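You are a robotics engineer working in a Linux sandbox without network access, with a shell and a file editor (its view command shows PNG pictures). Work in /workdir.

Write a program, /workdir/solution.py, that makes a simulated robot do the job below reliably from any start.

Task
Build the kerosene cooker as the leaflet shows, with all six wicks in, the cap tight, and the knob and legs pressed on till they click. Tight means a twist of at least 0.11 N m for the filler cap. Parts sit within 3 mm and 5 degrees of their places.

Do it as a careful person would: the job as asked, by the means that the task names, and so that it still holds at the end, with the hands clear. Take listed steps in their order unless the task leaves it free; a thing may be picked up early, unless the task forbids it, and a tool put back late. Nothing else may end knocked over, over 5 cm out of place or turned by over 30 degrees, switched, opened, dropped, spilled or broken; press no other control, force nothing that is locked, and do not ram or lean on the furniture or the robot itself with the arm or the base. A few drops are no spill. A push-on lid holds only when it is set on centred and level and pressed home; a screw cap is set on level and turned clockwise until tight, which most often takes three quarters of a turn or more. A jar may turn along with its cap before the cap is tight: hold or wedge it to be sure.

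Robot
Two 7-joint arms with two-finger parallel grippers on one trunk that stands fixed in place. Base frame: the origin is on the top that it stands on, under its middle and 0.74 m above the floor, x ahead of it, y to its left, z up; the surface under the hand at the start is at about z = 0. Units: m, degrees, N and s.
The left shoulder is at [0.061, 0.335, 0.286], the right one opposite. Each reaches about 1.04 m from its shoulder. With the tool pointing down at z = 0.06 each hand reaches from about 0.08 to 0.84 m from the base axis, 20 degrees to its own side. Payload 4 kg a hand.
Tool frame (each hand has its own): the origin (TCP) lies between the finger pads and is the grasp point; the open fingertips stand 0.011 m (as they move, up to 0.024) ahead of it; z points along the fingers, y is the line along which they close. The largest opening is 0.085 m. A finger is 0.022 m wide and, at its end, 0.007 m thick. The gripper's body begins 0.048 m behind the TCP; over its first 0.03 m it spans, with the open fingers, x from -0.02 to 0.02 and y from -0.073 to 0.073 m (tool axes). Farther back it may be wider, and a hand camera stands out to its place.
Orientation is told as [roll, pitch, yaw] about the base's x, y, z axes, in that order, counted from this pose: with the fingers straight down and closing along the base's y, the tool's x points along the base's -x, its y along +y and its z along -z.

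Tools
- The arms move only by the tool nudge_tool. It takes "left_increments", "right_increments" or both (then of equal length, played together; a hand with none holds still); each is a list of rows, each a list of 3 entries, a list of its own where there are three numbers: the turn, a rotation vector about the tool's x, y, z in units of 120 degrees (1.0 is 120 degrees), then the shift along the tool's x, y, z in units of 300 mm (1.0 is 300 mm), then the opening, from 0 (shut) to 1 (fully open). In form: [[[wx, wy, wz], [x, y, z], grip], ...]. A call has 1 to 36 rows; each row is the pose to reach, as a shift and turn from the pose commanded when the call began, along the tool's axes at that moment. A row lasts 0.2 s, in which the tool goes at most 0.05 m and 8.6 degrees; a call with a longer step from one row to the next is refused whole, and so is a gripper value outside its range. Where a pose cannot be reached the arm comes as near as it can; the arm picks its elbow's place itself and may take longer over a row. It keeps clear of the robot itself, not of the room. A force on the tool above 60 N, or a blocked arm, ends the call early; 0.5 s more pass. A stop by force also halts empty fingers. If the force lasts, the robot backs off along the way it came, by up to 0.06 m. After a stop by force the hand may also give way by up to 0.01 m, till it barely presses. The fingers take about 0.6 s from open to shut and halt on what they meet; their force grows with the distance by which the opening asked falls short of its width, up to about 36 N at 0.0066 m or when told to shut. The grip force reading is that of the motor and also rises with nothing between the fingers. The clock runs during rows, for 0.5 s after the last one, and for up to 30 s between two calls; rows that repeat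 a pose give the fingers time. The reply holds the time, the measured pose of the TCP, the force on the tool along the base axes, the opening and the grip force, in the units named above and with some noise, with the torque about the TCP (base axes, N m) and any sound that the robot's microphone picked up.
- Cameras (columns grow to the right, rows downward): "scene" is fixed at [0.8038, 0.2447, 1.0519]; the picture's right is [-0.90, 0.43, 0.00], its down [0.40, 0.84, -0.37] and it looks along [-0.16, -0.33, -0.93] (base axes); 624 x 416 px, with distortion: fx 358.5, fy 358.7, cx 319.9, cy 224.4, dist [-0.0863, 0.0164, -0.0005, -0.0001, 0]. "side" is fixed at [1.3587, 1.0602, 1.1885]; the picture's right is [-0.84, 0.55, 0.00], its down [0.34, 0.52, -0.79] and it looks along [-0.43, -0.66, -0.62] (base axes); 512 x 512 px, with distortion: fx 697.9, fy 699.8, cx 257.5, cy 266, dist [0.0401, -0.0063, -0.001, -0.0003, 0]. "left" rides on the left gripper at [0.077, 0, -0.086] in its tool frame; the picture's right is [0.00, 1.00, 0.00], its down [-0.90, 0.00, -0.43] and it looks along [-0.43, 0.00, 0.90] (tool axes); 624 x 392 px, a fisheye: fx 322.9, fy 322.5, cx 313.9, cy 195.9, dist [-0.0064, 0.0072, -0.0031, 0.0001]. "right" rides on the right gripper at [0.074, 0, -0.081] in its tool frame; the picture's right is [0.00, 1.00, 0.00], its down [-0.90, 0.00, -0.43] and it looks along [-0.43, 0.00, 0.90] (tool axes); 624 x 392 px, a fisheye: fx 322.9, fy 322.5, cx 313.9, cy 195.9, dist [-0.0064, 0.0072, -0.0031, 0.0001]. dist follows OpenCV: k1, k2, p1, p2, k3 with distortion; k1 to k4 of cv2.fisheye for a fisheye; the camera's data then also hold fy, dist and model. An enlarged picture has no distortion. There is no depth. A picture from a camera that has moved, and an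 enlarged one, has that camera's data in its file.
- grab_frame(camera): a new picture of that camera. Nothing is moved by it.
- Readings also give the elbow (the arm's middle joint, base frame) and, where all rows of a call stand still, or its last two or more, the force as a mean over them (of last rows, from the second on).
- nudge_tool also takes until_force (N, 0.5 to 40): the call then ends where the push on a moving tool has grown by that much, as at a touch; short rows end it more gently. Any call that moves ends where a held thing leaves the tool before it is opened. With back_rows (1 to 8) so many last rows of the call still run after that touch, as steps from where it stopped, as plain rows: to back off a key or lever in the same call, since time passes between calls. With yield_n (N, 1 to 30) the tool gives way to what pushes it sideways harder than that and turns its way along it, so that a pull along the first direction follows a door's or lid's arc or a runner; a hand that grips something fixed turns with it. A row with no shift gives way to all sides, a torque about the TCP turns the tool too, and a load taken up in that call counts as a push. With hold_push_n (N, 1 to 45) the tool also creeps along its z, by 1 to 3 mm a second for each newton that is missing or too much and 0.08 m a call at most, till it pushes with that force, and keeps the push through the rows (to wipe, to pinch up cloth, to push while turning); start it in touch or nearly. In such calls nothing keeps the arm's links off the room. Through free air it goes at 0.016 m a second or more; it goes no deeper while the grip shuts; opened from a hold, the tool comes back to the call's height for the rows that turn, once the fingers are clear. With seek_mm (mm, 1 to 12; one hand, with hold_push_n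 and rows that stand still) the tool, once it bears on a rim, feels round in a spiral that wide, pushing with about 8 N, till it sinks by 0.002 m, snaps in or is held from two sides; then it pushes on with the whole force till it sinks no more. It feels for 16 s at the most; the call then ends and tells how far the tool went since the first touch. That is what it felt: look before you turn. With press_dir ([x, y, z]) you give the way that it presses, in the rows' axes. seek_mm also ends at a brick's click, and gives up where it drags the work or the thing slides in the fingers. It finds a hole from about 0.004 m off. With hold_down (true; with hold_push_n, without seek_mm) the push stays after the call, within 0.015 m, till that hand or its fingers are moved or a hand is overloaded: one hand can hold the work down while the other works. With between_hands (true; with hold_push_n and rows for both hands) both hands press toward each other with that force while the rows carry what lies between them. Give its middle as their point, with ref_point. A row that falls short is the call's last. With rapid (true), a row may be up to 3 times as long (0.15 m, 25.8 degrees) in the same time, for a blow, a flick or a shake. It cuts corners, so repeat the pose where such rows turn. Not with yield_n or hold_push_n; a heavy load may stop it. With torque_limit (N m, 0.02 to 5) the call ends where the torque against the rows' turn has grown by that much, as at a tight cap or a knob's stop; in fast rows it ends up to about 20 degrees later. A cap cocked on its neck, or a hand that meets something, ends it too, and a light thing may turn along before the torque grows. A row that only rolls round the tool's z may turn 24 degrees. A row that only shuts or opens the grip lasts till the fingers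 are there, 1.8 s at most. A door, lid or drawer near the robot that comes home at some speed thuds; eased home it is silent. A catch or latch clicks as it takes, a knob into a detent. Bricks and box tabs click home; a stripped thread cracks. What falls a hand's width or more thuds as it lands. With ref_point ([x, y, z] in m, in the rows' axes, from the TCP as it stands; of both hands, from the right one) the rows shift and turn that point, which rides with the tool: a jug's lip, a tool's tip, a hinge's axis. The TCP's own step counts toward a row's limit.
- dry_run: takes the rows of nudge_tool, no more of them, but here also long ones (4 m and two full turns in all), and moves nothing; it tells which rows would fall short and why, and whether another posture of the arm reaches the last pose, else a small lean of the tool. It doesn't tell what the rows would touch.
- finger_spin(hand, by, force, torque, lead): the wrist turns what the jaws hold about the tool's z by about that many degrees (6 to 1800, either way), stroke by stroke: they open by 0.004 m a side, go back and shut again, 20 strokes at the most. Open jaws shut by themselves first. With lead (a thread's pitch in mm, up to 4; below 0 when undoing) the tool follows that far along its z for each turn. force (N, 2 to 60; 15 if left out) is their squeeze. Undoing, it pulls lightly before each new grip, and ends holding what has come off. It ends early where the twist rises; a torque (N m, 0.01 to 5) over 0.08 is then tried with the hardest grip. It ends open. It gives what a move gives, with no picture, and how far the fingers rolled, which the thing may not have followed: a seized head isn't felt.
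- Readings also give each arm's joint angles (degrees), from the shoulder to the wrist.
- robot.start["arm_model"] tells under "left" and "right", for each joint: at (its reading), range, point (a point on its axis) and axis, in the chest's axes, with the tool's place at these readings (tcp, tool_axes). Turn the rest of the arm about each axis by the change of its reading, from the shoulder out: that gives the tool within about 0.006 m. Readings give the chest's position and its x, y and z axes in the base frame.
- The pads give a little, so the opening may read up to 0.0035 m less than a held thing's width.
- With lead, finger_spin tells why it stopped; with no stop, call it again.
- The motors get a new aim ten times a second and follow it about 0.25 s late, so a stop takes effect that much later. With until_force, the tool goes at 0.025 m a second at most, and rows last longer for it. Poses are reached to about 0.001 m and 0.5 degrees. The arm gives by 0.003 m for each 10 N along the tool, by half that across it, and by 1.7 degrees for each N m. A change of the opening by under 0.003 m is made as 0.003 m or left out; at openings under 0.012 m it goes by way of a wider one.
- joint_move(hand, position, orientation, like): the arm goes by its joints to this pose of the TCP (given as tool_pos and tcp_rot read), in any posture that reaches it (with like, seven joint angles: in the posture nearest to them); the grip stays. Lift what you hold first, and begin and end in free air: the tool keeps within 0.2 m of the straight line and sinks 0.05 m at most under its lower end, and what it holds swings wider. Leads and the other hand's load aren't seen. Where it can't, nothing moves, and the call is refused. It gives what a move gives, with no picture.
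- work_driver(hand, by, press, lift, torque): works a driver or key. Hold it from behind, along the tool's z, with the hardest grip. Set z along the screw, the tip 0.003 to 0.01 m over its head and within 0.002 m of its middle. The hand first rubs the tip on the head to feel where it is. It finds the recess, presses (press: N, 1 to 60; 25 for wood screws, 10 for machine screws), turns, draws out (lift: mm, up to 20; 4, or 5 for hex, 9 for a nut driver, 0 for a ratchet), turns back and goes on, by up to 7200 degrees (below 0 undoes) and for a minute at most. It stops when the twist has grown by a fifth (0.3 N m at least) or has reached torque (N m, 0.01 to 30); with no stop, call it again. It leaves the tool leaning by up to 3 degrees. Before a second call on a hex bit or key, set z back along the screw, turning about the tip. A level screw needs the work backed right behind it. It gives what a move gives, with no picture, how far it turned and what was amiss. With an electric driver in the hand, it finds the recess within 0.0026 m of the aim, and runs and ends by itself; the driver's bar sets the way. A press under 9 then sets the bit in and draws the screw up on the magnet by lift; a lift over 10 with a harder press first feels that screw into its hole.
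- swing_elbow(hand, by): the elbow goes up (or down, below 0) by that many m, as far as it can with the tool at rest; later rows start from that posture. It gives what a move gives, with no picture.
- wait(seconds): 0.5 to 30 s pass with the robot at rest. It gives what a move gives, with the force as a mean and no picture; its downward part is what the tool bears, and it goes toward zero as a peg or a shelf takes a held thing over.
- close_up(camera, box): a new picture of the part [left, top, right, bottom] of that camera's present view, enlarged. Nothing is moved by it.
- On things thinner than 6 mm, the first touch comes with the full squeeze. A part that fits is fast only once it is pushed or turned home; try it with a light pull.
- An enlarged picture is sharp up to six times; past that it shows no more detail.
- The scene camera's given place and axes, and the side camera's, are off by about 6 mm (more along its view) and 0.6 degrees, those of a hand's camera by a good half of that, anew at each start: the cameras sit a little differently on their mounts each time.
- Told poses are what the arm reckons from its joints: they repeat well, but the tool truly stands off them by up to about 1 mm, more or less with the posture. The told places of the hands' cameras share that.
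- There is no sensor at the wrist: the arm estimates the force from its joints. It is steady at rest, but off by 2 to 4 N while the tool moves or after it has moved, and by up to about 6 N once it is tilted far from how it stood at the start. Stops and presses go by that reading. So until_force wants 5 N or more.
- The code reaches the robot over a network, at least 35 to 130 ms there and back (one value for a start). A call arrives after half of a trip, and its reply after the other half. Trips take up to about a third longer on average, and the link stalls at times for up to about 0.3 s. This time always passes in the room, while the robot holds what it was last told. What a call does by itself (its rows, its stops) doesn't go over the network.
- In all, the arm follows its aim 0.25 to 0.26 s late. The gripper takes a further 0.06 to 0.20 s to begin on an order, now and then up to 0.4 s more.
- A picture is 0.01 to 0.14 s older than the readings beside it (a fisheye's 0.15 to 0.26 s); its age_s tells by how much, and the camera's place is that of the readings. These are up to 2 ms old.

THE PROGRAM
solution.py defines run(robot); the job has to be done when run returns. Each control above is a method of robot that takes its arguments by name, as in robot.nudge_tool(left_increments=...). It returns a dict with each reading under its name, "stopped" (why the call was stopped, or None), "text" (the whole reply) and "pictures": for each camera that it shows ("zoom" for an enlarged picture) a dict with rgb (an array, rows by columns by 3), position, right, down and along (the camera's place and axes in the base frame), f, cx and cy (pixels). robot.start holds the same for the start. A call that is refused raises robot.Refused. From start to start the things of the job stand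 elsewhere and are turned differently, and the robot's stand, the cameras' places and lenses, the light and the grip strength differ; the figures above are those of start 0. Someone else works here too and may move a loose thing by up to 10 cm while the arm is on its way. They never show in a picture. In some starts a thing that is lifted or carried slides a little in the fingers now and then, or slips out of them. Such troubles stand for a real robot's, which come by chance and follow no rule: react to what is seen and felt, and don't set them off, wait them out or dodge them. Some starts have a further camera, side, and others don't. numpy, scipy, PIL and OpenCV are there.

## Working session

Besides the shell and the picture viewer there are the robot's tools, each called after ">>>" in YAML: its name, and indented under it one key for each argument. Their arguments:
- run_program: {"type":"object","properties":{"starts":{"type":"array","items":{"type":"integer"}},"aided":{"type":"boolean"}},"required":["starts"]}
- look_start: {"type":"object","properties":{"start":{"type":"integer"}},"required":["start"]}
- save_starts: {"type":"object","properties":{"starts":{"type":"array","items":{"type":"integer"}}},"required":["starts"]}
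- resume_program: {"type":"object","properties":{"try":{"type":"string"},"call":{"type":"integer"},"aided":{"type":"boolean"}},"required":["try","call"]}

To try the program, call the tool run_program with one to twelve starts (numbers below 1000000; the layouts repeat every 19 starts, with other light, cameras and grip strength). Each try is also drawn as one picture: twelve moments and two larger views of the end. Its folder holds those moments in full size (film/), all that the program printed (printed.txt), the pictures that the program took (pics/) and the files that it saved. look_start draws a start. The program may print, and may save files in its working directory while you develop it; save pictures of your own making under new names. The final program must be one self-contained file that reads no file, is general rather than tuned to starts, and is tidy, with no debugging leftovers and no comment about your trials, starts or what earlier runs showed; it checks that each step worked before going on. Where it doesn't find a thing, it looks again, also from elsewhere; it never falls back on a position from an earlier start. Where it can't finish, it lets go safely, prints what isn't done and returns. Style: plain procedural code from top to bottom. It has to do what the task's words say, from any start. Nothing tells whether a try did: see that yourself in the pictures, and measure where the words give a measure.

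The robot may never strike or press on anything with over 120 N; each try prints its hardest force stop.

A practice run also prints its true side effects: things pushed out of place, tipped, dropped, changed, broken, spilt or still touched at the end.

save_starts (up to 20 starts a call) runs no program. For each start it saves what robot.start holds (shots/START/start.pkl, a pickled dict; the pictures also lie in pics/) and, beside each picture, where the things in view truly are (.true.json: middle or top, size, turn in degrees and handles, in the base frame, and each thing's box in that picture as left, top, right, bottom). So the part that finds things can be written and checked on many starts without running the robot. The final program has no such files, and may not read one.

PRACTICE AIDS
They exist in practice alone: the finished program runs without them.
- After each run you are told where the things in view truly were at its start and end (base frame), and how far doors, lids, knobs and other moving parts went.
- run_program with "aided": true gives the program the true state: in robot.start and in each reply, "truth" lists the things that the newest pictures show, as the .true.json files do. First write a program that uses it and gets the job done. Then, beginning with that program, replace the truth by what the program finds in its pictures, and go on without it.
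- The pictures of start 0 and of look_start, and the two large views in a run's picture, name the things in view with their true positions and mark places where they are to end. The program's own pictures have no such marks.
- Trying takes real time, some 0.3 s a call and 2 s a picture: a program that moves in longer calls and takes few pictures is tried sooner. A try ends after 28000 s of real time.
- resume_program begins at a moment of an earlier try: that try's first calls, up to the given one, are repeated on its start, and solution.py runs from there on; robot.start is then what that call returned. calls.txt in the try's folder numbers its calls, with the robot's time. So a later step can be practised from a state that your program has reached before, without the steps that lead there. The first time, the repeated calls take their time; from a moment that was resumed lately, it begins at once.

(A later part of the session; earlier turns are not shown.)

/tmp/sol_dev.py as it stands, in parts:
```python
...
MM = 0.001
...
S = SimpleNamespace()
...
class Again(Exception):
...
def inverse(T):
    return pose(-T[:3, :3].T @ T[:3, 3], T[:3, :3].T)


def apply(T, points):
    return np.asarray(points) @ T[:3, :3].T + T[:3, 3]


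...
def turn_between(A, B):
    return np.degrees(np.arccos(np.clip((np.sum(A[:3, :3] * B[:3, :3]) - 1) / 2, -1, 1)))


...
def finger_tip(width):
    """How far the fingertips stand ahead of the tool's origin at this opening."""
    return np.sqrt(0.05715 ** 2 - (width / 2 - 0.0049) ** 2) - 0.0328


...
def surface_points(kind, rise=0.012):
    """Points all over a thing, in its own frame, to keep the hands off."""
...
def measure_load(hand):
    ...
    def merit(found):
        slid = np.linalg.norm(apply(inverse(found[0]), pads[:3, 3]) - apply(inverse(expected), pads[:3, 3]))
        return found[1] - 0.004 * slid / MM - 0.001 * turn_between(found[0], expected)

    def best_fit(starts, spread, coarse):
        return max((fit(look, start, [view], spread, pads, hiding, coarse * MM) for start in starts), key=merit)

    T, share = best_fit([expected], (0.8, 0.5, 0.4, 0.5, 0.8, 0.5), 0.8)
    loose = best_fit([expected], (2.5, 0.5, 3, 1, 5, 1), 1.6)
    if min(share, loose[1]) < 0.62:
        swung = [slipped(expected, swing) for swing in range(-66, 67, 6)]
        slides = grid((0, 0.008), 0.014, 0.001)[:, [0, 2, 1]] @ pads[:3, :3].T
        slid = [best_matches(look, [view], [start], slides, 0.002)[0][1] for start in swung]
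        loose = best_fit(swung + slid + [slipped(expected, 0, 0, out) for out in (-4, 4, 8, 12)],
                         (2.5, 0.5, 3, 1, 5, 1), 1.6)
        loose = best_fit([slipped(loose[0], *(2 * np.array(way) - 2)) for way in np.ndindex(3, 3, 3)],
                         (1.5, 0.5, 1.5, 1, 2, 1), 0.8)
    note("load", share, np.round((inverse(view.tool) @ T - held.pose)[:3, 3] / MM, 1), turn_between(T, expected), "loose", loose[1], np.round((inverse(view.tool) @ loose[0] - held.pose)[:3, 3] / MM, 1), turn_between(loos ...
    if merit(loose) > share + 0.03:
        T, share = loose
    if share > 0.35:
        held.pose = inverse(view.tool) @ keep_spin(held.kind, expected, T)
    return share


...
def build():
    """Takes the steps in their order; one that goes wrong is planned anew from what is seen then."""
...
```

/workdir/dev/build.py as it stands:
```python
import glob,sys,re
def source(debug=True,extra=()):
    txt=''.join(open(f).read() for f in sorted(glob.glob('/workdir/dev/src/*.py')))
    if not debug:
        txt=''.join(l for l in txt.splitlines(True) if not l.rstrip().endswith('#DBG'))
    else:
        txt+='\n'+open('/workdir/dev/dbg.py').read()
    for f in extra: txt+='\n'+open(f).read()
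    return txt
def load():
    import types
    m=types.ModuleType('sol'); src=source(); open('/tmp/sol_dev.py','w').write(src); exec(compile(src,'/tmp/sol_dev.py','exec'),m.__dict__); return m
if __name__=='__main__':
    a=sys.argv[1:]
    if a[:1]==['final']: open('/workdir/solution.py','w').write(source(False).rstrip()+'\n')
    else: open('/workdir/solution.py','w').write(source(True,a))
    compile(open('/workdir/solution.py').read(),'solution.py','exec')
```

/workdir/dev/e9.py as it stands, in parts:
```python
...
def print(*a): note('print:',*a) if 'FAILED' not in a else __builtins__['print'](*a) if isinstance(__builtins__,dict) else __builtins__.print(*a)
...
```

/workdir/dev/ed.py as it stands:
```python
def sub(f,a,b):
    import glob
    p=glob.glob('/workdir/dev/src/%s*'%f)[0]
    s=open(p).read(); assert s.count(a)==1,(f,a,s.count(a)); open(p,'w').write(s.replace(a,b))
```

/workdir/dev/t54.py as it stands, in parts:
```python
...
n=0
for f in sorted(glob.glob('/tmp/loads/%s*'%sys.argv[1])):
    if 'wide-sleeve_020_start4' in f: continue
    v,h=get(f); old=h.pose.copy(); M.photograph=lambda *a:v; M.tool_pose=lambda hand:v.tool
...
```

View /tmp/a.png

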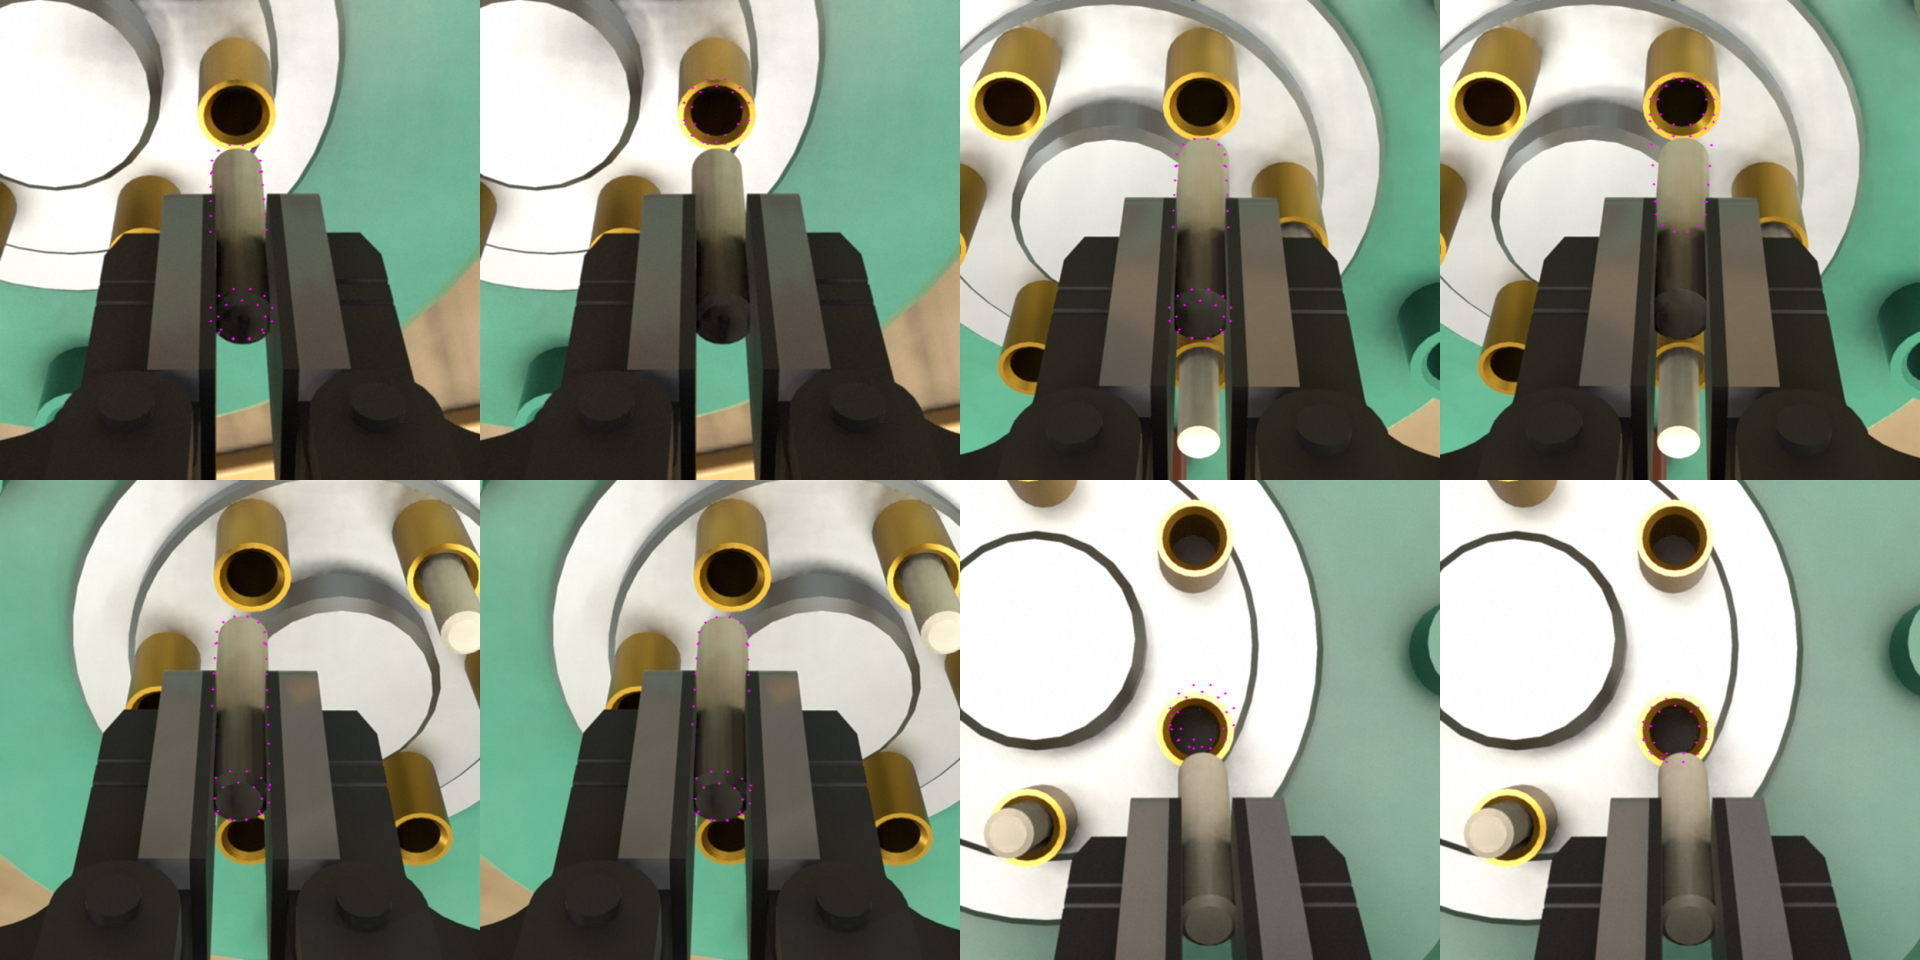

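```bash
cd /workdir/dev; cat > /tmp/p.py <<'E'
from ed import sub
sub('80','''def measure_load(hand):''','''def between_pads(kind, in_tool, width):
    """Whether a thing in this pose in the tool's frame would touch the pads."""
    x, y, z = apply(in_tool, surface_points(kind, 0.003)).T
    return ((np.abs(x) < 0.011) & (np.abs(np.abs(y) - width / 2) < 0.002) & (z < finger_tip(width) - MM)).any()


def measure_load(hand):''')
sub('80','''        return found[1] - 0.004 * slid / MM - 0.001 * turn_between(found[0], expected)
''','''        loose = not between_pads(held.kind, inverse(view.tool) @ found[0], view.width)
        return found[1] - 0.006 * slid / MM - 0.001 * turn_between(found[0], expected) - loose
''')
E
PYTHONPATH=. python3 /tmp/p.py
cat > t56.py <<'E'
import build,sys,time,glob,pickle,types
src=build.source().replace('if min(share, loose[1]) < 0.62:','if True:').replace('    if merit(loose) > share + 0.03:','    S.res=(share,loose[1],merit(loose),T,loose[0],merit((T,share)))\n    if merit(loose) > share + 0.03:')
M=types.ModuleType('s'); exec(src,M.__dict__); globals().update(M.__dict__)
M.note=lambda *a: None; M.check_load=lambda h:None
n=0
for f in sorted(glob.glob('/tmp/loads/%s*'%sys.argv[1]))[int(sys.argv[2])::2]:
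    if 'wide-sleeve_020_start4' in f: continue
    d=pickle.load(open(f,'rb')); d['rgb']=d['rgb'].astype(np.float32); v=SimpleNamespace(**d)
    S.mount_error=v.mount_error; S.things=v.things; S.held={k:SimpleNamespace(**h) for k,h in v.held.items()}
    M.photograph=lambda *a:v; M.tool_pose=lambda hand:v.tool
    measure_load(v.camera); n+=1
    sh,ls,m,T,L,m0=S.res; d=(inverse(v.tool)@L-inverse(v.tool)@T)[:3,3]*1000; a=turn_between(T,L)
    if m0<-.2 or (np.linalg.norm(d)>1.5 or a>3) and m>sh-.02: print(f[11:-4].ljust(30),'%.2f -> %.2f merit %.2f (%.2f)'%(sh,ls,m,m0),np.round(d,1),round(a,1),flush=True)
print(n)
E
export OMP_NUM_THREADS=1 OPENBLAS_NUM_THREADS=1; (timeout 560 python3 t56.py wick 0 > /tmp/o0 2>&1 &  timeout 560 python3 t56.py wick 1 > /tmp/o1 2>&1; wait); cat /tmp/o0 /tmp/o1
```

```text
wick_020_start12_30            0.48 -> 0.74 merit 0.72 (0.47) [-6.4 -0.5 -1.1] 11.3
wick_021_start19_37            0.59 -> 0.60 merit 0.59 (0.58) [-1.6 -0.2  0.3] 2.0
wick_021_start21_50            0.53 -> 0.75 merit 0.72 (0.53) [-9.6  0.2 -2.9] 17.1
wick_022_start32_38            0.18 -> 0.33 merit 0.28 (-0.84) [10.5  0.2 -1.9] 25.6
wick_022_start32_40            0.43 -> 0.46 merit 0.43 (-0.57) [-9.7 -0.1  0.3] 13.7
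wick_022_start37_41            0.75 -> 0.61 merit 0.50 (-0.26) [  9.4   0.9 -13.7] 36.7
95
wick_020_start4_61             0.65 -> 0.70 merit 0.68 (0.65) [ 1.3  0.  -2.5] 0.8
wick_021_start21_52            0.49 -> 0.77 merit 0.74 (0.48) [-10.6  -0.2  -2.9] 18.6
wick_021_start24_44            0.62 -> 0.65 merit 0.63 (0.62) [ 1.2  0.1 -2.3] 1.1
wick_022_start32_39            0.18 -> 0.44 merit 0.36 (-0.82) [-10.2   0.  -11.4] 13.7
wick_022_start37_43            0.66 -> 0.62 merit -0.45 (-0.35) [-9.2  4.6 -8. ] 19.0
94
```

```bash
cd /workdir/dev; wc -l src/*.py; cat src/80_work.py
```

```text
  108 src/10_head.py
  190 src/20_shapes.py
  215 src/30_vision.py
  323 src/40_arms.py
  141 src/50_survey.py
  294 src/60_find.py
  138 src/70_grips.py
  573 src/80_work.py
 1982 total

# ---------------------------------------------------------------- taking and putting down

def look_again(hand, name):
    """Measures a thing from just above it, and looks around if it is not as it was."""
    kind, expected = S.things[name]
    middle = middle_of(kind, expected)
    view = photograph(hand, middle, size_of(kind) + 0.015)
    fallen_leg = kind == "leg" and tilt_of(expected) > 20
    T, share = (fit_flat if fallen_leg else refit)(name, kind, expected, [view], 3.0)
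    if fallen_leg and share < 0.35:
        lose_sight(name, middle)
    if share < 0.55 and not fallen_leg:
        score, T = settle_on(name, kind, [view], middle, 0.012, 0.0015)
        note("second look", name, share, score, fmt(T))  #DBG
        T, share = refit(name, kind, T, [view], 1.0)
        if score < 0.45 or share < 0.45:
            lose_sight(name, middle)
    T = keep_spin(kind, expected, right_way_round(name, kind, T, [view]))
    note("look", name, share, fmt(T), np.round((T - expected)[:3, 3] / MM, 1))  #DBG
    S.things[name] = (kind, T)
    return T


def take(name, plan):
    hand, kind, expected = plan.hand, S.things[name][0], plan.start
    S.things[name] = (kind, expected)
    note("take", name, hand, "lean", plan.grip.lean, plan.grip.mounts, "cost", plan.cost)  #DBG
    make_way(hand)
    S.opening[hand] = plan.width
    hover = shifted(plan.pick, UP * HOVER)
    travel(hand, hover)
    S.shunned.append(plan.pick)
    if off_pose(hand, hover):
        straighten(hand)
        raise Again("the arm did not get there")
    T = look_again(hand, name)
    if np.linalg.norm((T - expected)[:3, 3]) > 0.005 or turn_between(T, expected) > 6:
        raise Again(f"the {name} lies otherwise than planned")
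    pick = T @ inverse(expected) @ plan.pick
    line_to(hand, shifted(pick, UP * min(0.045, SHAPES[kind].height / 2 + 0.012)))
    line_to(hand, pick, 0.004, rest=1, until_force=10)
    if tool_pose(hand)[2, 3] > pick[2, 3] + 0.0025:
        line_to(hand, hover, rest=1)
        raise Again("the fingers met something")
    set_opening(hand, 0)
    note("gripped", width_of(hand) / MM, S.reading[hand + "_finger_force"], np.round((tool_pose(hand) - pick)[:3, 3] / MM, 1))  #DBG
    if not -3.6 * MM < width_of(hand) - plan.grip.thickness < 2.5 * MM or width_of(hand) < 1.2 * MM:
        set_opening(hand, plan.width)
        line_to(hand, hover, rest=1)
        lose_sight(name, middle_of(kind, T))
    in_tool = inverse(tool_pose(hand)) @ T
    in_tool[1, 3] = (inverse(pick) @ T)[1, 3]
    S.held[hand] = SimpleNamespace(name=name, kind=kind, pose=in_tool, planned=in_tool, width=width_of(hand),
                                   grip=plan.grip, release=plan.grip.release, origin=T, pick=pick)
    rise(hand, 0.03, 0.008)


def carry(hand, goal):
    """Brings the load to a pose in free air."""
    for _ in range(2):
        tool = goal @ inverse(S.held[hand].pose)
        travel(hand, tool)
        if not off_pose(hand, tool):
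            return
    raise Again(f"the arm cannot bring the {S.held[hand].name} to its place")


def between_pads(kind, in_tool, width):
    """Whether a thing in this pose in the tool's frame would touch the pads."""
    x, y, z = apply(in_tool, surface_points(kind, 0.003)).T
    return ((np.abs(x) < 0.011) & (np.abs(np.abs(y) - width / 2) < 0.002) & (z < finger_tip(width) - MM)).any()


def measure_load(hand):
    """Finds how the load really sits in the fingers; it may have slid or swung. A wick is judged by its
    ends, as its sides run along the pads. Returns how clearly the load shows."""
    held = S.held[hand]
    view = photograph(hand, middle_of(held.kind, tool_pose(hand) @ held.pose), size_of(held.kind) + 0.012)
    check_load(hand)
    look, hiding = "wick ends" if held.kind == "wick" else held.kind, others_than()
    expected, pads = view.tool @ held.pose, view.tool @ pose(UP * 0.015)

    def slipped(T, swing, aside=0, out=0):
        return pads @ pose((aside * MM, 0, out * MM)) @ turn_y(swing) @ inverse(pads) @ T

    def merit(found):
        slid = np.linalg.norm(apply(inverse(found[0]), pads[:3, 3]) - apply(inverse(expected), pads[:3, 3]))
        loose = not between_pads(held.kind, inverse(view.tool) @ found[0], view.width)
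        return found[1] - 0.006 * slid / MM - 0.001 * turn_between(found[0], expected) - loose

    def best_fit(starts, spread, coarse):
        return max((fit(look, start, [view], spread, pads, hiding, coarse * MM) for start in starts), key=merit)

    T, share = best_fit([expected], (0.8, 0.5, 0.4, 0.5, 0.8, 0.5), 0.8)
    loose = best_fit([expected], (2.5, 0.5, 3, 1, 5, 1), 1.6)
    if min(share, loose[1]) < 0.62:
        swung = [slipped(expected, swing) for swing in range(-66, 67, 6)]
        slides = grid((0, 0.008), 0.014, 0.001)[:, [0, 2, 1]] @ pads[:3, :3].T
        slid = [best_matches(look, [view], [start], slides, 0.002)[0][1] for start in swung]
        loose = best_fit(swung + slid + [slipped(expected, 0, 0, out) for out in (-4, 4, 8, 12)],
                         (2.5, 0.5, 3, 1, 5, 1), 1.6)
        loose = best_fit([slipped(loose[0], *(2 * np.array(way) - 2)) for way in np.ndindex(3, 3, 3)],
                         (1.5, 0.5, 1.5, 1, 2, 1), 0.8)
    note("load", share, np.round((inverse(view.tool) @ T - held.pose)[:3, 3] / MM, 1), turn_between(T, expected), "loose", loose[1], np.round((inverse(view.tool) @ loose[0] - held.pose)[:3, 3] / MM, 1), turn_between(loose[0], expected))  #DBG
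    if merit(loose) > share + 0.03:
        T, share = loose
    if share > 0.35:
        held.pose = inverse(view.tool) @ keep_spin(held.kind, expected, T)
    return share


def let_go(hand):
    held = S.held.pop(hand)
    S.things[held.name] = (held.kind, tool_pose(hand) @ held.pose)
    set_opening(hand, held.release)
    rise(hand, HOVER, rest=1)


def load_pose(hand):
    return tool_pose(hand) @ S.held[hand].pose


def lower(hand, goal, force, deeper):
    """Lowers the load to a pose, slowly at the end, and stops where it bears on something."""
    tool = goal @ inverse(S.held[hand].pose)
    start, end = tool_pose(hand), shifted(tool, -UP * deeper)
    near = shifted(tool, UP * min(0.024, start[2, 3] - tool[2, 3]))
    reply = play(hand, between(start, near, 0.004) + between(near, end, 0.002) + [end], until_force=force)
    note("lowered", np.round((load_pose(hand) - goal)[:3, 3] / MM, 1), bool(reply["stopped"]), reply[hand + "_wrist_force"], reply.get("heard", ""))  #DBG


def free_spots(name, near):
    """Level places on the boards and the table with room around them, the handiest first."""
    kind, cloud = S.things[name][0], obstacles([name])
    corners = [apply(T, SHAPES["board"].lines[:, :3]) for other, T in S.things.values() if other == "board"]
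    table = cv2.convexHull(np.vstack(corners + list(S.shoulder.values()))[:, :2].astype(np.float32))
    size, spots = size_of(kind), grid(near, 0.44, 0.02)
    inside = np.array([cv2.pointPolygonTest(table, tuple(spot[:2]), True) for spot in spots]) - size
    spots[:, 2] = floor_under(spots, size + 0.008)
    level = (spots[:, 2] == floor_under(spots, -size - 0.008)) & (spots[:, 2] <= BOARD_TOP)
    away = np.linalg.norm(spots[:, :2] - near[:2], axis=1)
    sound = level & ((inside > 0.02) | (away < MM))
    spots, cloud = spots[sound], cloud[cloud[:, 2] > BOARD_TOP + 0.002][::2]
    gaps = np.linalg.norm(spots[:, None, :2] - cloud[:, :2], axis=2)
    room = gaps.min(axis=1) - size
    headroom = (gaps - 0.6 * cloud[:, 2]).min(axis=1)
    merit = np.minimum(room, 0.06) + 0.5 * np.minimum(headroom, 0.08) - 0.12 * away[sound]
    chosen = []
    for k in np.argsort(-merit):
        if room[k] > 0.012 and all(np.linalg.norm(spots[k] - other) > 0.06 for other in chosen):
            chosen.append(spots[k])
    return chosen[:8]


def has_shifted(held):
    """Whether the load sits so differently in the fingers that its way must be planned anew."""
    return np.linalg.norm((held.pose - held.planned)[:3, 3]) > 0.005 or turn_between(held.pose, held.planned) > 6


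def handiest(hand, goals, above, watch=None):
    """Of several poses for the load, the one that the hand can best bring it to as it now sits."""
    held, now = S.held[hand], joints_of(hand)
    options = usable(hand, [goal @ inverse(held.pose) for goal in goals], held.release, obstacles(), above, watch)
    if not options:
        raise Again(f"the {held.name} cannot be set down as it sits in the fingers")
    held.planned = held.pose
    return min(options, key=lambda option: option[0] + np.abs(option[2] - now).max() / 200)[1] @ held.pose


def put_down(hand, goal):
    held = S.held[hand]
    middle = pose(middle_of(held.kind, goal))
    above = max(lift_needed(goal, box_around(held.kind), obstacles(), 0.0), 0) + 0.02
    for _ in range(3):
        if has_shifted(held):
            goal = handiest(hand, [middle @ turn_z(a) @ inverse(middle) @ goal for a in range(0, 360, 15)], above)
        carry(hand, shifted(goal, UP * above))
        measure_load(hand)
        if not has_shifted(held):
            break
    goal = keep_spin(held.kind, load_pose(hand), goal)
    line_to(hand, shifted(goal, UP * (above - 0.008)) @ inverse(held.pose), 0.008)
    for _ in range(2):
        lower(hand, goal, 8, 0.3 * MM)
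        if (load_pose(hand) - goal)[2, 3] < 0.003:
            break
    let_go(hand)
    S.things[held.name] = (held.kind, goal)


def put_back_loads():
    """Frees the hands by setting what they hold down where it was taken from, if need be just as it hangs."""
    for hand, held in list(S.held.items()):
        with suppress(Again, Trouble, S.robot.Refused):
            put_down(hand, held.origin)
        with suppress(Again, Trouble, S.robot.Refused):
            if hand in S.held:
                travel(hand, shifted(held.pick, UP * HOVER))
        with suppress(Again):
            if hand in S.held:
                line_to(hand, shifted(tool_pose(hand), -UP * (tool_pose(hand) - held.pick)[2, 3]), until_force=8)
                let_go(hand)


def set_aside(name, plan_onward):
    """Stands a thing up on a free spot from which it can be taken to its place. One that is upside
    down or hemmed in is first laid on its side, or just moved to where there is room."""
    kind, T = S.things[name]
    form, spots = SHAPES[kind], free_spots(name, middle_of(kind, T))
    on_side = [shifted(stance_at(kind, toward, 90), UP * form.radius) for toward in range(0, 360, 30)]
    ladder = ([[np.eye(4)]] * (form.radius > 0.01) + [on_side] * (kind in CAN_LIE)
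              + [[end_for_end(kind, np.eye(4))]] * (kind in CAN_FLIP))

    def plan_to(start, stances, spot):
        goals = [shifted(stance, spot) @ turn_z(a) for stance in stances for a in range(0, 360, 15)]
        return plan_move(name, start, goals, GRIPS[kind], 0.04)

    for rung, stances in enumerate(ladder):
        plans = []
        for spot in spots if tilt_of(stances[0]) > tilt_of(T) - 125 else ():
            if len(plans) == 3 or not plan_to(T, stances, spot):
                continue
            onward = [(plan_to(shifted(stance, spot), ladder[rung - 1], spot) if rung
                       else plan_onward(shifted(stance, spot)), stance) for stance in stances]
            for second, stance in sorted((way for way in onward if way[0]), key=lambda way: way[0].cost):
                first = plan_to(T, [stance], spot)
                if first:
                    plans.append((first.cost + second.cost + 0.15 * len(plans), first))
                    break
        if plans:
            plan = min(plans, key=lambda choice: choice[0])[1]
            note("set aside", name, fmt(plan.goal))  #DBG
            take(name, plan)
            put_down(plan.hand, plan.goal)
            return
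    raise Trouble(f"there is no way to grip the {name}")


# ---------------------------------------------------------------- building

def step(name, kind, at, seat, entry):
    """A part goes at (x, y) on the tank, with its foot at the height seat; it engages below entry."""
    return SimpleNamespace(name=name, kind=kind, seat=pose(np.array([*at, seat]) * MM), depth=(entry - seat) * MM)


STEPS = ([step("knob", "knob", SPINDLE, 61, 73), step("cap", "cap", NECK, 57.5, 67)]
         + [step(f"wick {k + 1}", "wick", at, 67, 87) for k, at in enumerate(TUBES)]
         + [step("small sleeve", "small sleeve", (0, 0), 67, 79), step("wide sleeve", "wide sleeve", (0, 0), 61, 67),
            step("spreader", "spreader", (0, 0), 125, 132), step("shield", "shield", (0, 0), 55, 61)]
         + [step(f"leg {k + 1}", "leg", at, 55, 71) for k, at in enumerate(SOCKETS)]
         + [step("ring", "ring", (0, 0), 163, 176)])
LEFT_TO_GO = {"knob": 0.0075, "cap": 0.0062, "leg": 0.009, "wick": 0.012, "small sleeve": 0.006, "ring": 0.006}


def seat_of(job):
    return S.things["tank"][1] @ job.seat


def move_tank(T):
    """Notes the tank's new pose, and with it that of all that is on it."""
    change = pose(T[:3, 3]) @ turn_z(heading(T[:3, 0])) @ inverse(S.things["tank"][1])
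    for name in ["tank"] + S.done:
        S.things[name] = (S.things[name][0], change @ S.things[name][1])


def measure_place(hand, job):
    """Measures the tank afresh around a part's place. Returns how far that place has moved."""
    held, tank, seat = S.held.get(hand), S.things["tank"][1], seat_of(job)
    point = apply(tank, (*job.seat[:2, 3] * 0.7, 0.065))
    view = photograph(hand, point, 0.075 if SHAPES[job.kind].radius < 0.015 and job.kind != "leg" else 0.11)
    hiding = others_than("tank") + ([(held.kind, view.tool @ held.pose)] if held else [])
    T, share = fit("tank", tank, [view], (1.5, 1.5, 0.4, 0.05, 0.05, 0.5), pose(point), hiding, coarse=1.2 * MM)
    note("tank", share, fmt(T), np.round((T - tank)[:3, 3] / MM, 1))  #DBG
    if share < 0.5:
        T = find_tank(hand)
    move_tank(T)
    return np.linalg.norm((seat_of(job) - seat)[:3, 3])


def find_tank(hand):
    """Looks for the tank from higher up, where it has been moved."""
    tank, held = S.things["tank"][1], S.held.get(hand)
    view = look_at(hand, apply(tank, UP * 0.06), 0.2, 0.36, off_axis=-8 if held else 12)
    rough = best_matches("tank", [view], [pose(turn=tank[:3, :3]) @ turn_z(a) for a in range(-45, 46, 3)],
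                         grid(tank[:2, 3], 0.12, 0.003), 0.003)[0][1]
    T, share = fit("tank", rough, [view], (4, 4, 0.4, 0.05, 0.05, 3), coarse=1.6 * MM)
    note("find tank", share, fmt(T))  #DBG
    return T if share > 0.3 else tank


def hover_height(job):
    return max(lift_needed(seat_of(job), box_around(job.kind), obstacles([job.name]), 0.0), job.depth) + 0.018


def mouth_of(job):
    """The mouth of a leg's socket, which the shield may hide from the hand's camera."""
    return seat_of(job)[:3, 3] + UP * (job.depth + 0.002) if job.kind == "leg" else None


def plan_mount(job, T):
    steepest = {"cap": 0, "knob": 30}.get(job.kind, 90)
    grips = [grip for grip in GRIPS[job.kind] if grip.mounts and abs(grip.lean) <= steepest]
    goals = [seat_of(job) @ spin for spin in spins_of(job.kind)]
    return plan_move(job.name, T, goals, grips, hover_height(job), mouth_of(job))


def feel_in(hand, job, goal):
    """Lets the load bear lightly on its place and feel round until it sinks in."""
    line_to(hand, shifted(goal, UP * (job.depth + 0.003)) @ inverse(S.held[hand].pose), 0.003, rest=1)
    tool = tool_pose(hand)
    reply = play(hand, [tool] * 2, hold_push_n=5, seek_mm=4, press_dir=(-tool[2, :3]).tolist())
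    note("felt", np.round((load_pose(hand) - goal)[:3, 3] / MM, 1), reply["stopped"], reply.get(f"the {hand} tool went since the first touch"), reply.get("heard", ""))  #DBG


def line_up(hand, job, goal, above):
    """Brings the load over its place and measures both, till neither has moved much. Returns the place."""
    held, moved = S.held[hand], 0
    for _ in range(5):
        if has_shifted(held) or moved > 0.02:
            goal = handiest(hand, [seat_of(job) @ spin for spin in spins_of(job.kind)], above, mouth_of(job))
        hover = shifted(keep_spin(job.kind, goal, seat_of(job)), UP * above)
        carry(hand, hover)
        moved = measure_place(hand, job)
        if moved < 0.008 and not off_pose(hand, hover @ inverse(held.pose)):
            if measure_load(hand) < 0.35:
                break
            if not has_shifted(held):
                return keep_spin(job.kind, goal, seat_of(job))
    raise Again(f"the {job.name} cannot be lined up with its place")


def insert(hand, job, goal):
    """Lowers the load into its place. The knob and the cap fit so closely that they are felt in, as is
    any other part that lands on a rim."""
    held, above = S.held[hand], hover_height(job)
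    for attempt in range(4):
        goal = line_up(hand, job, goal, above)
        line_to(hand, shifted(goal, UP * (above - 0.009)) @ inverse(held.pose), 0.006)
        if job.kind in ("knob", "cap") or attempt % 2:
            if above > job.depth + 0.02:
                lower(hand, shifted(goal, UP * (job.depth + 0.006)), 10, 0)
            if (load_pose(hand) - goal)[2, 3] < job.depth + 0.013:
                feel_in(hand, job, goal)
        else:
            lower(hand, goal, 10, 1.5 * MM)
        off = (load_pose(hand) - goal)[:3, 3]
        if off[2] < LEFT_TO_GO.get(job.kind, 0.0035) and np.linalg.norm(off[:2]) < 0.01:
            return
        S.upset = True
        rise(hand, above - off[2], 0.006, rest=1)
    raise Again(f"the {job.name} does not go into its place")


def press_home(hand, job):
    """Presses a knob or leg down in the grip; it may slide in the fingers before it clicks."""
    end = shifted(tool_pose(hand), -UP * ((load_pose(hand) - seat_of(job))[2, 3] + 0.006))
    reply = line_to(hand, end, 0.001, rest=2, until_force=22)
    note("press", np.round((load_pose(hand) - seat_of(job))[:3, 3] / MM, 1), bool(reply["stopped"]), reply[hand + "_wrist_force"], reply.get("heard", ""))  #DBG


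def push_on(job):
    """Presses a knob or leg down with the shut fingertips. Returns the hand that did it."""
    top = seat_of(job) @ pose(UP * SHAPES[job.kind].height)
    cloud, choices = obstacles([job.name]), []
    for hand in HANDS:
        for lean in (0, 15, -15, 28, -28):
            tips = pose((0, 3.5 * MM * (job.kind == "leg"), 0)) @ turn_y(lean) @ DOWN @ pose(
                (9.5 * MM * -np.sign(lean), 0, -finger_tip(0)))
            tools = [top @ spin @ tips for spin in spins_of(job.kind)]
            choices += [(cost + abs(lean) / 8 + np.abs(joints - joints_of(hand)).max() / 200, hand, T)
                        for cost, T, joints in usable(hand, tools, 0, cloud, 0.03)]
    if not choices:
        raise Trouble(f"no hand can press the {job.name}")
    _, hand, T = min(choices, key=lambda choice: choice[0])
    make_way(hand)
    S.opening[hand] = 0
    travel(hand, shifted(T, UP * 0.03))
    line_to(hand, shifted(T, UP * 0.012))
    clicks = S.clicks
    for force in (25, 38):
        reply = line_to(hand, shifted(T, -UP * 0.014), 0.0015, rest=2, until_force=force)
        note("push", np.round((tool_pose(hand) - T)[:3, 3] / MM, 1), bool(reply["stopped"]), reply[hand + "_wrist_force"], reply.get("heard", ""))  #DBG
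        if S.clicks > clicks:
            break
    line_to(hand, shifted(T, UP * 0.03))
    S.opening[hand] = 0.04
    rise(hand, 0.025, rest=2)
    return hand


def measure_seated(hand, job):
    """Looks at a part in its place. Returns its pose there and how clearly it shows."""
    kind = job.kind
    seat = keep_spin(kind, S.things[job.name][1], seat_of(job))
    view = photograph(hand, middle_of(kind, seat), size_of(kind) + 0.02)
    slack = (0.25, 0.25, 2, 0.5, 0.5, 1) if SHAPES[kind].radius < 0.015 else (0.6, 0.6, 2, 1, 1, 1)
    T, share = max((fit(kind, shifted(seat, UP * up), [view], slack, seat, others_than(job.name), coarse=1.2 * MM)
                    for up in (0, job.depth / 2)), key=lambda found: found[1])
    note("seat", job.name, share, np.round((T - seat)[:3, 3] / MM, 1), tilt_of(T))  #DBG
    return T, share


def square_up(hand, job):
    """Takes the cap anew on its neck, with the tool upright and right over it."""
    held = S.held[hand]
    cap = keep_spin("cap", load_pose(hand), pose(load_pose(hand)[:3, 3]))
    tool = keep_spin("cap", tool_pose(hand), cap @ held.grip.tool)
    if off_pose(hand, tool) or np.linalg.norm((tool_pose(hand) - tool)[:2, 3]) > 0.002:
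        set_opening(hand, held.release + 0.004)
        line_to(hand, shifted(tool, UP * 0.006), 0.004)
        line_to(hand, tool, 0.002, rest=1)
        set_opening(hand, 0)
        held.pose = inverse(tool_pose(hand)) @ cap


def screw_on(hand, job):
    """Turns the cap till the wrist feels it tight. One that binds long before the thread's end sits
    askew, and is undone to be set on anew."""
    square_up(hand, job)
    turned = 0
    for _ in range(8):
        reply = command("finger_spin", hand=hand, by=max(800 - turned, 150), torque=0.2, lead=2.0)
        rolled = abs(reply.get("fingers rolled", 0))
        turned, tight = turned + rolled, "twist" in str(reply["stopped"]) and rolled < 15
        note("spin", reply["stopped"], turned, reply.get("heard", ""), np.round((load_pose(hand) - seat_of(job))[:3, 3] / MM, 1))  #DBG
        if tight or turned > 1500:
            break
    if tight and turned > 560:
        S.held[hand].release = width_of(hand)
        return
    command("finger_spin", hand=hand, by=-min(turned + 180, 900), force=40, lead=-2.0)
    set_opening(hand, 0)
    line_to(hand, shifted(tool_pose(hand), UP * 0.02), 0.002, until_force=6)
    raise Again("the cap did not screw on")


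def check_seat(hand, job):
    """Looks whether a part sits in its place, from a second side if in doubt; otherwise notes where it is."""
    seat, slim = seat_of(job), SHAPES[job.kind].radius < 0.015
    for second in (False, True):
        if second:
            aside = polar(0.1, heading(tool_pose(hand)[:3, 0]) + 90)
            travel(hand, look_pose(hand, middle_of(job.kind, seat), size_of(job.kind) + 0.2, aside=aside))
            measure_place(hand, job)
        T, share = measure_seated(hand, job)
        off = (T - seat_of(job))[:3, 3]
        if share > 0.45 and tilt_of(T) < (5 if slim else 2.5) and off[2] < (0.004 if slim else 0.0028):
            S.things[job.name] = (job.kind, keep_spin(job.kind, T, seat_of(job)))
            return
    if share < 0.45:
        lose_sight(job.name, middle_of(job.kind, seat))
    S.things[job.name] = (job.kind, T)
    raise Again(f"the {job.name} does not sit right")


def review():
    """After a mishap at the tank, looks whether the loose parts on it still sit in their places."""
    tank = S.things["tank"][1][:3, 3]
    hand = nearest_hand(tank)
    for job in STEPS:
        covered = job.name == "small sleeve" and "spreader" in S.done
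        if job.name in S.done and SHAPES[job.kind].radius > 0.015 and not covered:
            make_way(hand)
            travel(hand, look_pose(hand, tank + UP * 0.12, 0.25))
            measure_place(hand, job)
            S.done.remove(job.name)
            check_seat(hand, job)
            S.done.append(job.name)
    S.upset = False


def in_place(job):
    """Whether a loose part, such as one that has slipped, has come to rest just where it belongs."""
    T = S.things[job.name][1]
    seat = keep_spin(job.kind, T, seat_of(job))
    ends = (T, end_for_end("wick", T)) if job.kind == "wick" else (T,)
    return (job.kind not in ("cap", "knob", "leg")
            and np.linalg.norm(middle_of(job.kind, T) - middle_of(job.kind, seat)) < 0.0025
            and any((turn_between(end, seat) if job.kind == "ring" else tilt_of(end)) < 3 for end in ends))


def mount(job):
    if job.name not in S.things:
        find(job.name, job.kind)
    if S.upset:
        review()
    if in_place(job):
        S.things[job.name] = (job.kind, seat_of(job))
        return
    plan = plan_mount(job, S.things[job.name][1])
    if plan is None and examine(job.name, job.kind, middle_of(*S.things[job.name])):
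        plan = plan_mount(job, S.things[job.name][1])
    if plan is None:
        set_aside(job.name, lambda T: plan_mount(job, T))
        raise Again(f"the {job.name} has been set down for a new grip")
    hand = plan.hand
    take(job.name, plan)
    clicks = S.clicks
    insert(hand, job, plan.goal)
    if job.kind == "cap":
        screw_on(hand, job)
    if job.kind in ("knob", "leg") and S.clicks == clicks:
        press_home(hand, job)
    let_go(hand)
    if job.kind in ("knob", "leg") and S.clicks == clicks:
        hand = push_on(job)
    measure_seated(hand, job) if job.kind in ("knob", "leg", "cap") else 0  #DBG
    if job.kind == "cap" or job.kind in ("knob", "leg") and S.clicks > clicks:
        S.things[job.name] = (job.kind, seat_of(job))
    else:
        check_seat(hand, job)
    if job.kind in ("knob", "leg") and S.clicks == clicks:
        print(f"the {job.name} is in its place, but was not heard to click")


def build():
    """Takes the steps in their order; one that goes wrong is planned anew from what is seen then."""
    tries = dict.fromkeys((job.name for job in STEPS), 0)
    while len(S.done) < len(STEPS):
        job = next(job for job in STEPS if job.name not in S.done)
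        tries[job.name] += 1
        if tries[job.name] > 10:
            raise Trouble(f"the {job.name} could not be fitted")
        try:
            mount(job)
            S.done.append(job.name)
            S.shunned.clear()
        except (Again, S.robot.Refused) as reason:
            print(reason)
            note("again:", reason)  #DBG
            put_back_loads()


def survey():
    """Finds all the things, starting from the scene camera's view or else from that of a hand."""
    for camera in ("scene",) + HANDS:
        try:
            find_layout(camera)
            views = []
            for hand, row, kinds in (("right", "leg", ("shield", "wide sleeve", "small sleeve", "spreader", "cap")),
                                     ("left", "wick", ("ring", "knob"))):
                calibrate(hand, yaw_known=hand == "left")
                views += survey_views(hand, S.things[hand + " board"][1][:3, 3])
                survey_board(hand, views[-2:], row, kinds)
            rough = S.things["leaflet"][1]
            T, share = fit("leaflet", rough, views, (10, 10, 0.1, 0.1, 0.1, 1.5), pose(rough[:3, 3]), coarse=5 * MM)
            note("leaflet", share, fmt(inverse(rough) @ T))  #DBG
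            S.things["leaflet"] = ("leaflet", T if share > 0.4 else rough)
            return
        except (Again, Trouble) as reason:
            if S.bumps > 2:
                raise
            print(reason)
    raise Trouble("the work was not found")


def run(robot):
    set_up(robot)
    try:
        survey()
        build()
        print("the cooker is built")
    except (Again, Trouble, robot.Refused) as reason:
        print(f"stopped: {reason}; not done:", ", ".join(job.name for job in STEPS if job.name not in S.done))
        note("stopped:", reason)  #DBG
        put_back_loads()
    for hand in HANDS:
        try:
            go_home(hand)
        except (Again, Trouble, robot.Refused) as reason:
            print(reason)
    note("end", len(S.done))  #DBG
```

```bash
cd /workdir/dev; cat t56.py; cat build.py; cat dbg.py; cat ed.py
```

```text
import build,sys,time,glob,pickle,types
src=build.source().replace('if min(share, loose[1]) < 0.62:','if True:').replace('    if merit(loose) > share + 0.03:','    S.res=(share,loose[1],merit(loose),T,loose[0],merit((T,share)))\n    if merit(loose) > share + 0.03:')
M=types.ModuleType('s'); exec(src,M.__dict__); globals().update(M.__dict__)
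M.note=lambda *a: None; M.check_load=lambda h:None
n=0
for f in sorted(glob.glob('/tmp/loads/%s*'%sys.argv[1]))[int(sys.argv[2])::2]:
    if 'wide-sleeve_020_start4' in f: continue
    d=pickle.load(open(f,'rb')); d['rgb']=d['rgb'].astype(np.float32); v=SimpleNamespace(**d)
    S.mount_error=v.mount_error; S.things=v.things; S.held={k:SimpleNamespace(**h) for k,h in v.held.items()}
    M.photograph=lambda *a:v; M.tool_pose=lambda hand:v.tool
    measure_load(v.camera); n+=1
    sh,ls,m,T,L,m0=S.res; d=(inverse(v.tool)@L-inverse(v.tool)@T)[:3,3]*1000; a=turn_between(T,L)
    if m0<-.2 or (np.linalg.norm(d)>1.5 or a>3) and m>sh-.02: print(f[11:-4].ljust(30),'%.2f -> %.2f merit %.2f (%.2f)'%(sh,ls,m,m0),np.round(d,1),round(a,1),flush=True)
print(n)
import glob,sys,re
def source(debug=True,extra=()):
    txt=''.join(open(f).read() for f in sorted(glob.glob('/workdir/dev/src/*.py')))
    if not debug:
        txt=''.join(l for l in txt.splitlines(True) if not l.rstrip().endswith('#DBG'))
    else:
        txt+='\n'+open('/workdir/dev/dbg.py').read()
    for f in extra: txt+='\n'+open(f).read()
    return txt
def load():
    import types
    m=types.ModuleType('sol'); src=source(); open('/tmp/sol_dev.py','w').write(src); exec(compile(src,'/tmp/sol_dev.py','exec'),m.__dict__); return m
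if __name__=='__main__':
    a=sys.argv[1:]
    if a[:1]==['final']: open('/workdir/solution.py','w').write(source(False).rstrip()+'\n')
    else: open('/workdir/solution.py','w').write(source(True,a))
    compile(open('/workdir/solution.py').read(),'solution.py','exec')
np.set_printoptions(suppress=True, linewidth=200, legacy='1.25')
def overlay(view, items, scale=1, others=()):
    im=cv2.resize(np.clip(view.rgb[...,::-1],0,255).astype(np.uint8),None,fx=scale,fy=scale,interpolation=cv2.INTER_CUBIC)
    for kind,T in items:
        f=SHAPES[kind]
        P=apply(T,outline(kind,T,eye_pose(view)[:3,3],max(f.radius,f.height/2)/10)[0]); P=P[in_sight(view,P,others)]
        for u,v in (project(view,P)+.5)*scale-.5:
            cv2.circle(im,(int(u*16),int(v*16)),16,(255,0,255),-1,cv2.LINE_AA,4)
    return im
def fmt(T):
    return '[%.1f %.1f %.1f] tilt %.1f hd %.0f yaw %.1f'%(*(T[:3,3]*1000),tilt_of(T),heading(T[:3,2]),heading(T[:3,0]))
import pickle as _pk, time as _tm
_T0=_tm.time(); _VIEWS=[]; _N=[0]; _LOG=[]; _FIRST=[True]
def note(*a):
    line=' '.join(str(round(float(x),3)) if isinstance(x,(float,np.floating)) else str(x) for x in a)
    line='[%d t%.0f r%.0f v%d] '%(_N[0],getattr(S,'reading',{}).get('time',0),_tm.time()-_T0,len(_VIEWS)-1)+line
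    if hasattr(S,'robot'):
        open('notes.txt','a').write(line+'\n')
    else: print(line)
def trace(name,arguments,reply):
    _N[0]+=1
    with open('state.pkl','ab') as f: _pk.dump((_N[0]-1,_pk.dumps({k:v for k,v in S.__dict__.items() if k not in('robot','reading') and (k!='lens' or _N[0]==1 or _FIRST[0])})),f)
    _FIRST[0]=False
    h=arguments.get('hand') or next((k[:-11] for k in arguments if k.endswith('_increments')),None)
    if name in('close_up','grab_frame'): return
    h=h or 'left'
    opts={k:v for k,v in arguments.items() if not k.endswith('_increments') and k not in('like','orientation','position')}
    extra=[l for l in reply['text'].split('\n') if not l.startswith(('time','left_','right_','chest','left joints','right joints'))]
    T=tool_pose(h)
    open('trace.txt','a').write('%d t%.1f %s %s n%d %s p%s rot%s F%s M%s w%.1f g%.0f j7 %.0f sw %.0f %s\n'%(_N[0],reply['time'],name,h,len(arguments.get(h+'_increments',[])),opts,np.round(T[:3,3]*1000,1),reply[h+'_tcp_rot'],reply[h+'_wrist_force'],reply[h+'_wrist_torque'],reply[h+'_gripper_width']*1000,reply[h+'_finger_force'],joints_of(h)[6],swivel_of(h),extra))
def keep_view(view):
    d=dict(view.__dict__); d['rgb']=view.rgb.astype(np.uint8); d['maps']={}
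    d['things']=dict(S.things); d['held']={k:dict(v.__dict__) for k,v in S.held.items()}; d['mount_error']=dict(S.mount_error); d['truth']=S.reading.get('truth'); d['call']=_N[0]
    _VIEWS.append(1)
    with open('views.pkl','ab') as f: _pk.dump(d,f)
def load_views(run):
    out=[]
    with open(run+'/views.pkl','rb') as f:
        while True:
            try: d=_pk.load(f)
            except EOFError: return out
            d['rgb']=d['rgb'].astype(np.float32); out.append(SimpleNamespace(**d))

def restore(robot,run,call):
    """state as it was when call+1 was made"""
    S.robot,S.reading=robot,dict(robot.start); _N[0]=call
    import os; S.shunned=[]; S.bumps=0
    if os.path.exists('/workdir/runs/'+run+'/state.pkl'):
        with open('/workdir/runs/'+run+'/state.pkl','rb') as f:
            while True:
                try: n,d=_pk.load(f)
                except EOFError: break
                if n>call: break
                S.__dict__.update(_pk.loads(d))
    else:
        st=_pk.load(open('/workdir/shots/%s/start.pkl'%run.split('start')[1],'rb'))
        set_up(SimpleNamespace(start=st)); S.robot,S.reading=robot,dict(robot.start)
        v=[v for v in load_views('/workdir/runs/'+run) if v.call<=call][-1]
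        S.things=v.things; S.held={k:SimpleNamespace(**h) for k,h in v.held.items()}; S.mount_error=v.mount_error
        S.opening={h:0 if h in S.held else width_of(h) for h in HANDS}
def sub(f,a,b):
    import glob
    p=glob.glob('/workdir/dev/src/%s*'%f)[0]
    s=open(p).read(); assert s.count(a)==1,(f,a,s.count(a)); open(p,'w').write(s.replace(a,b))
```

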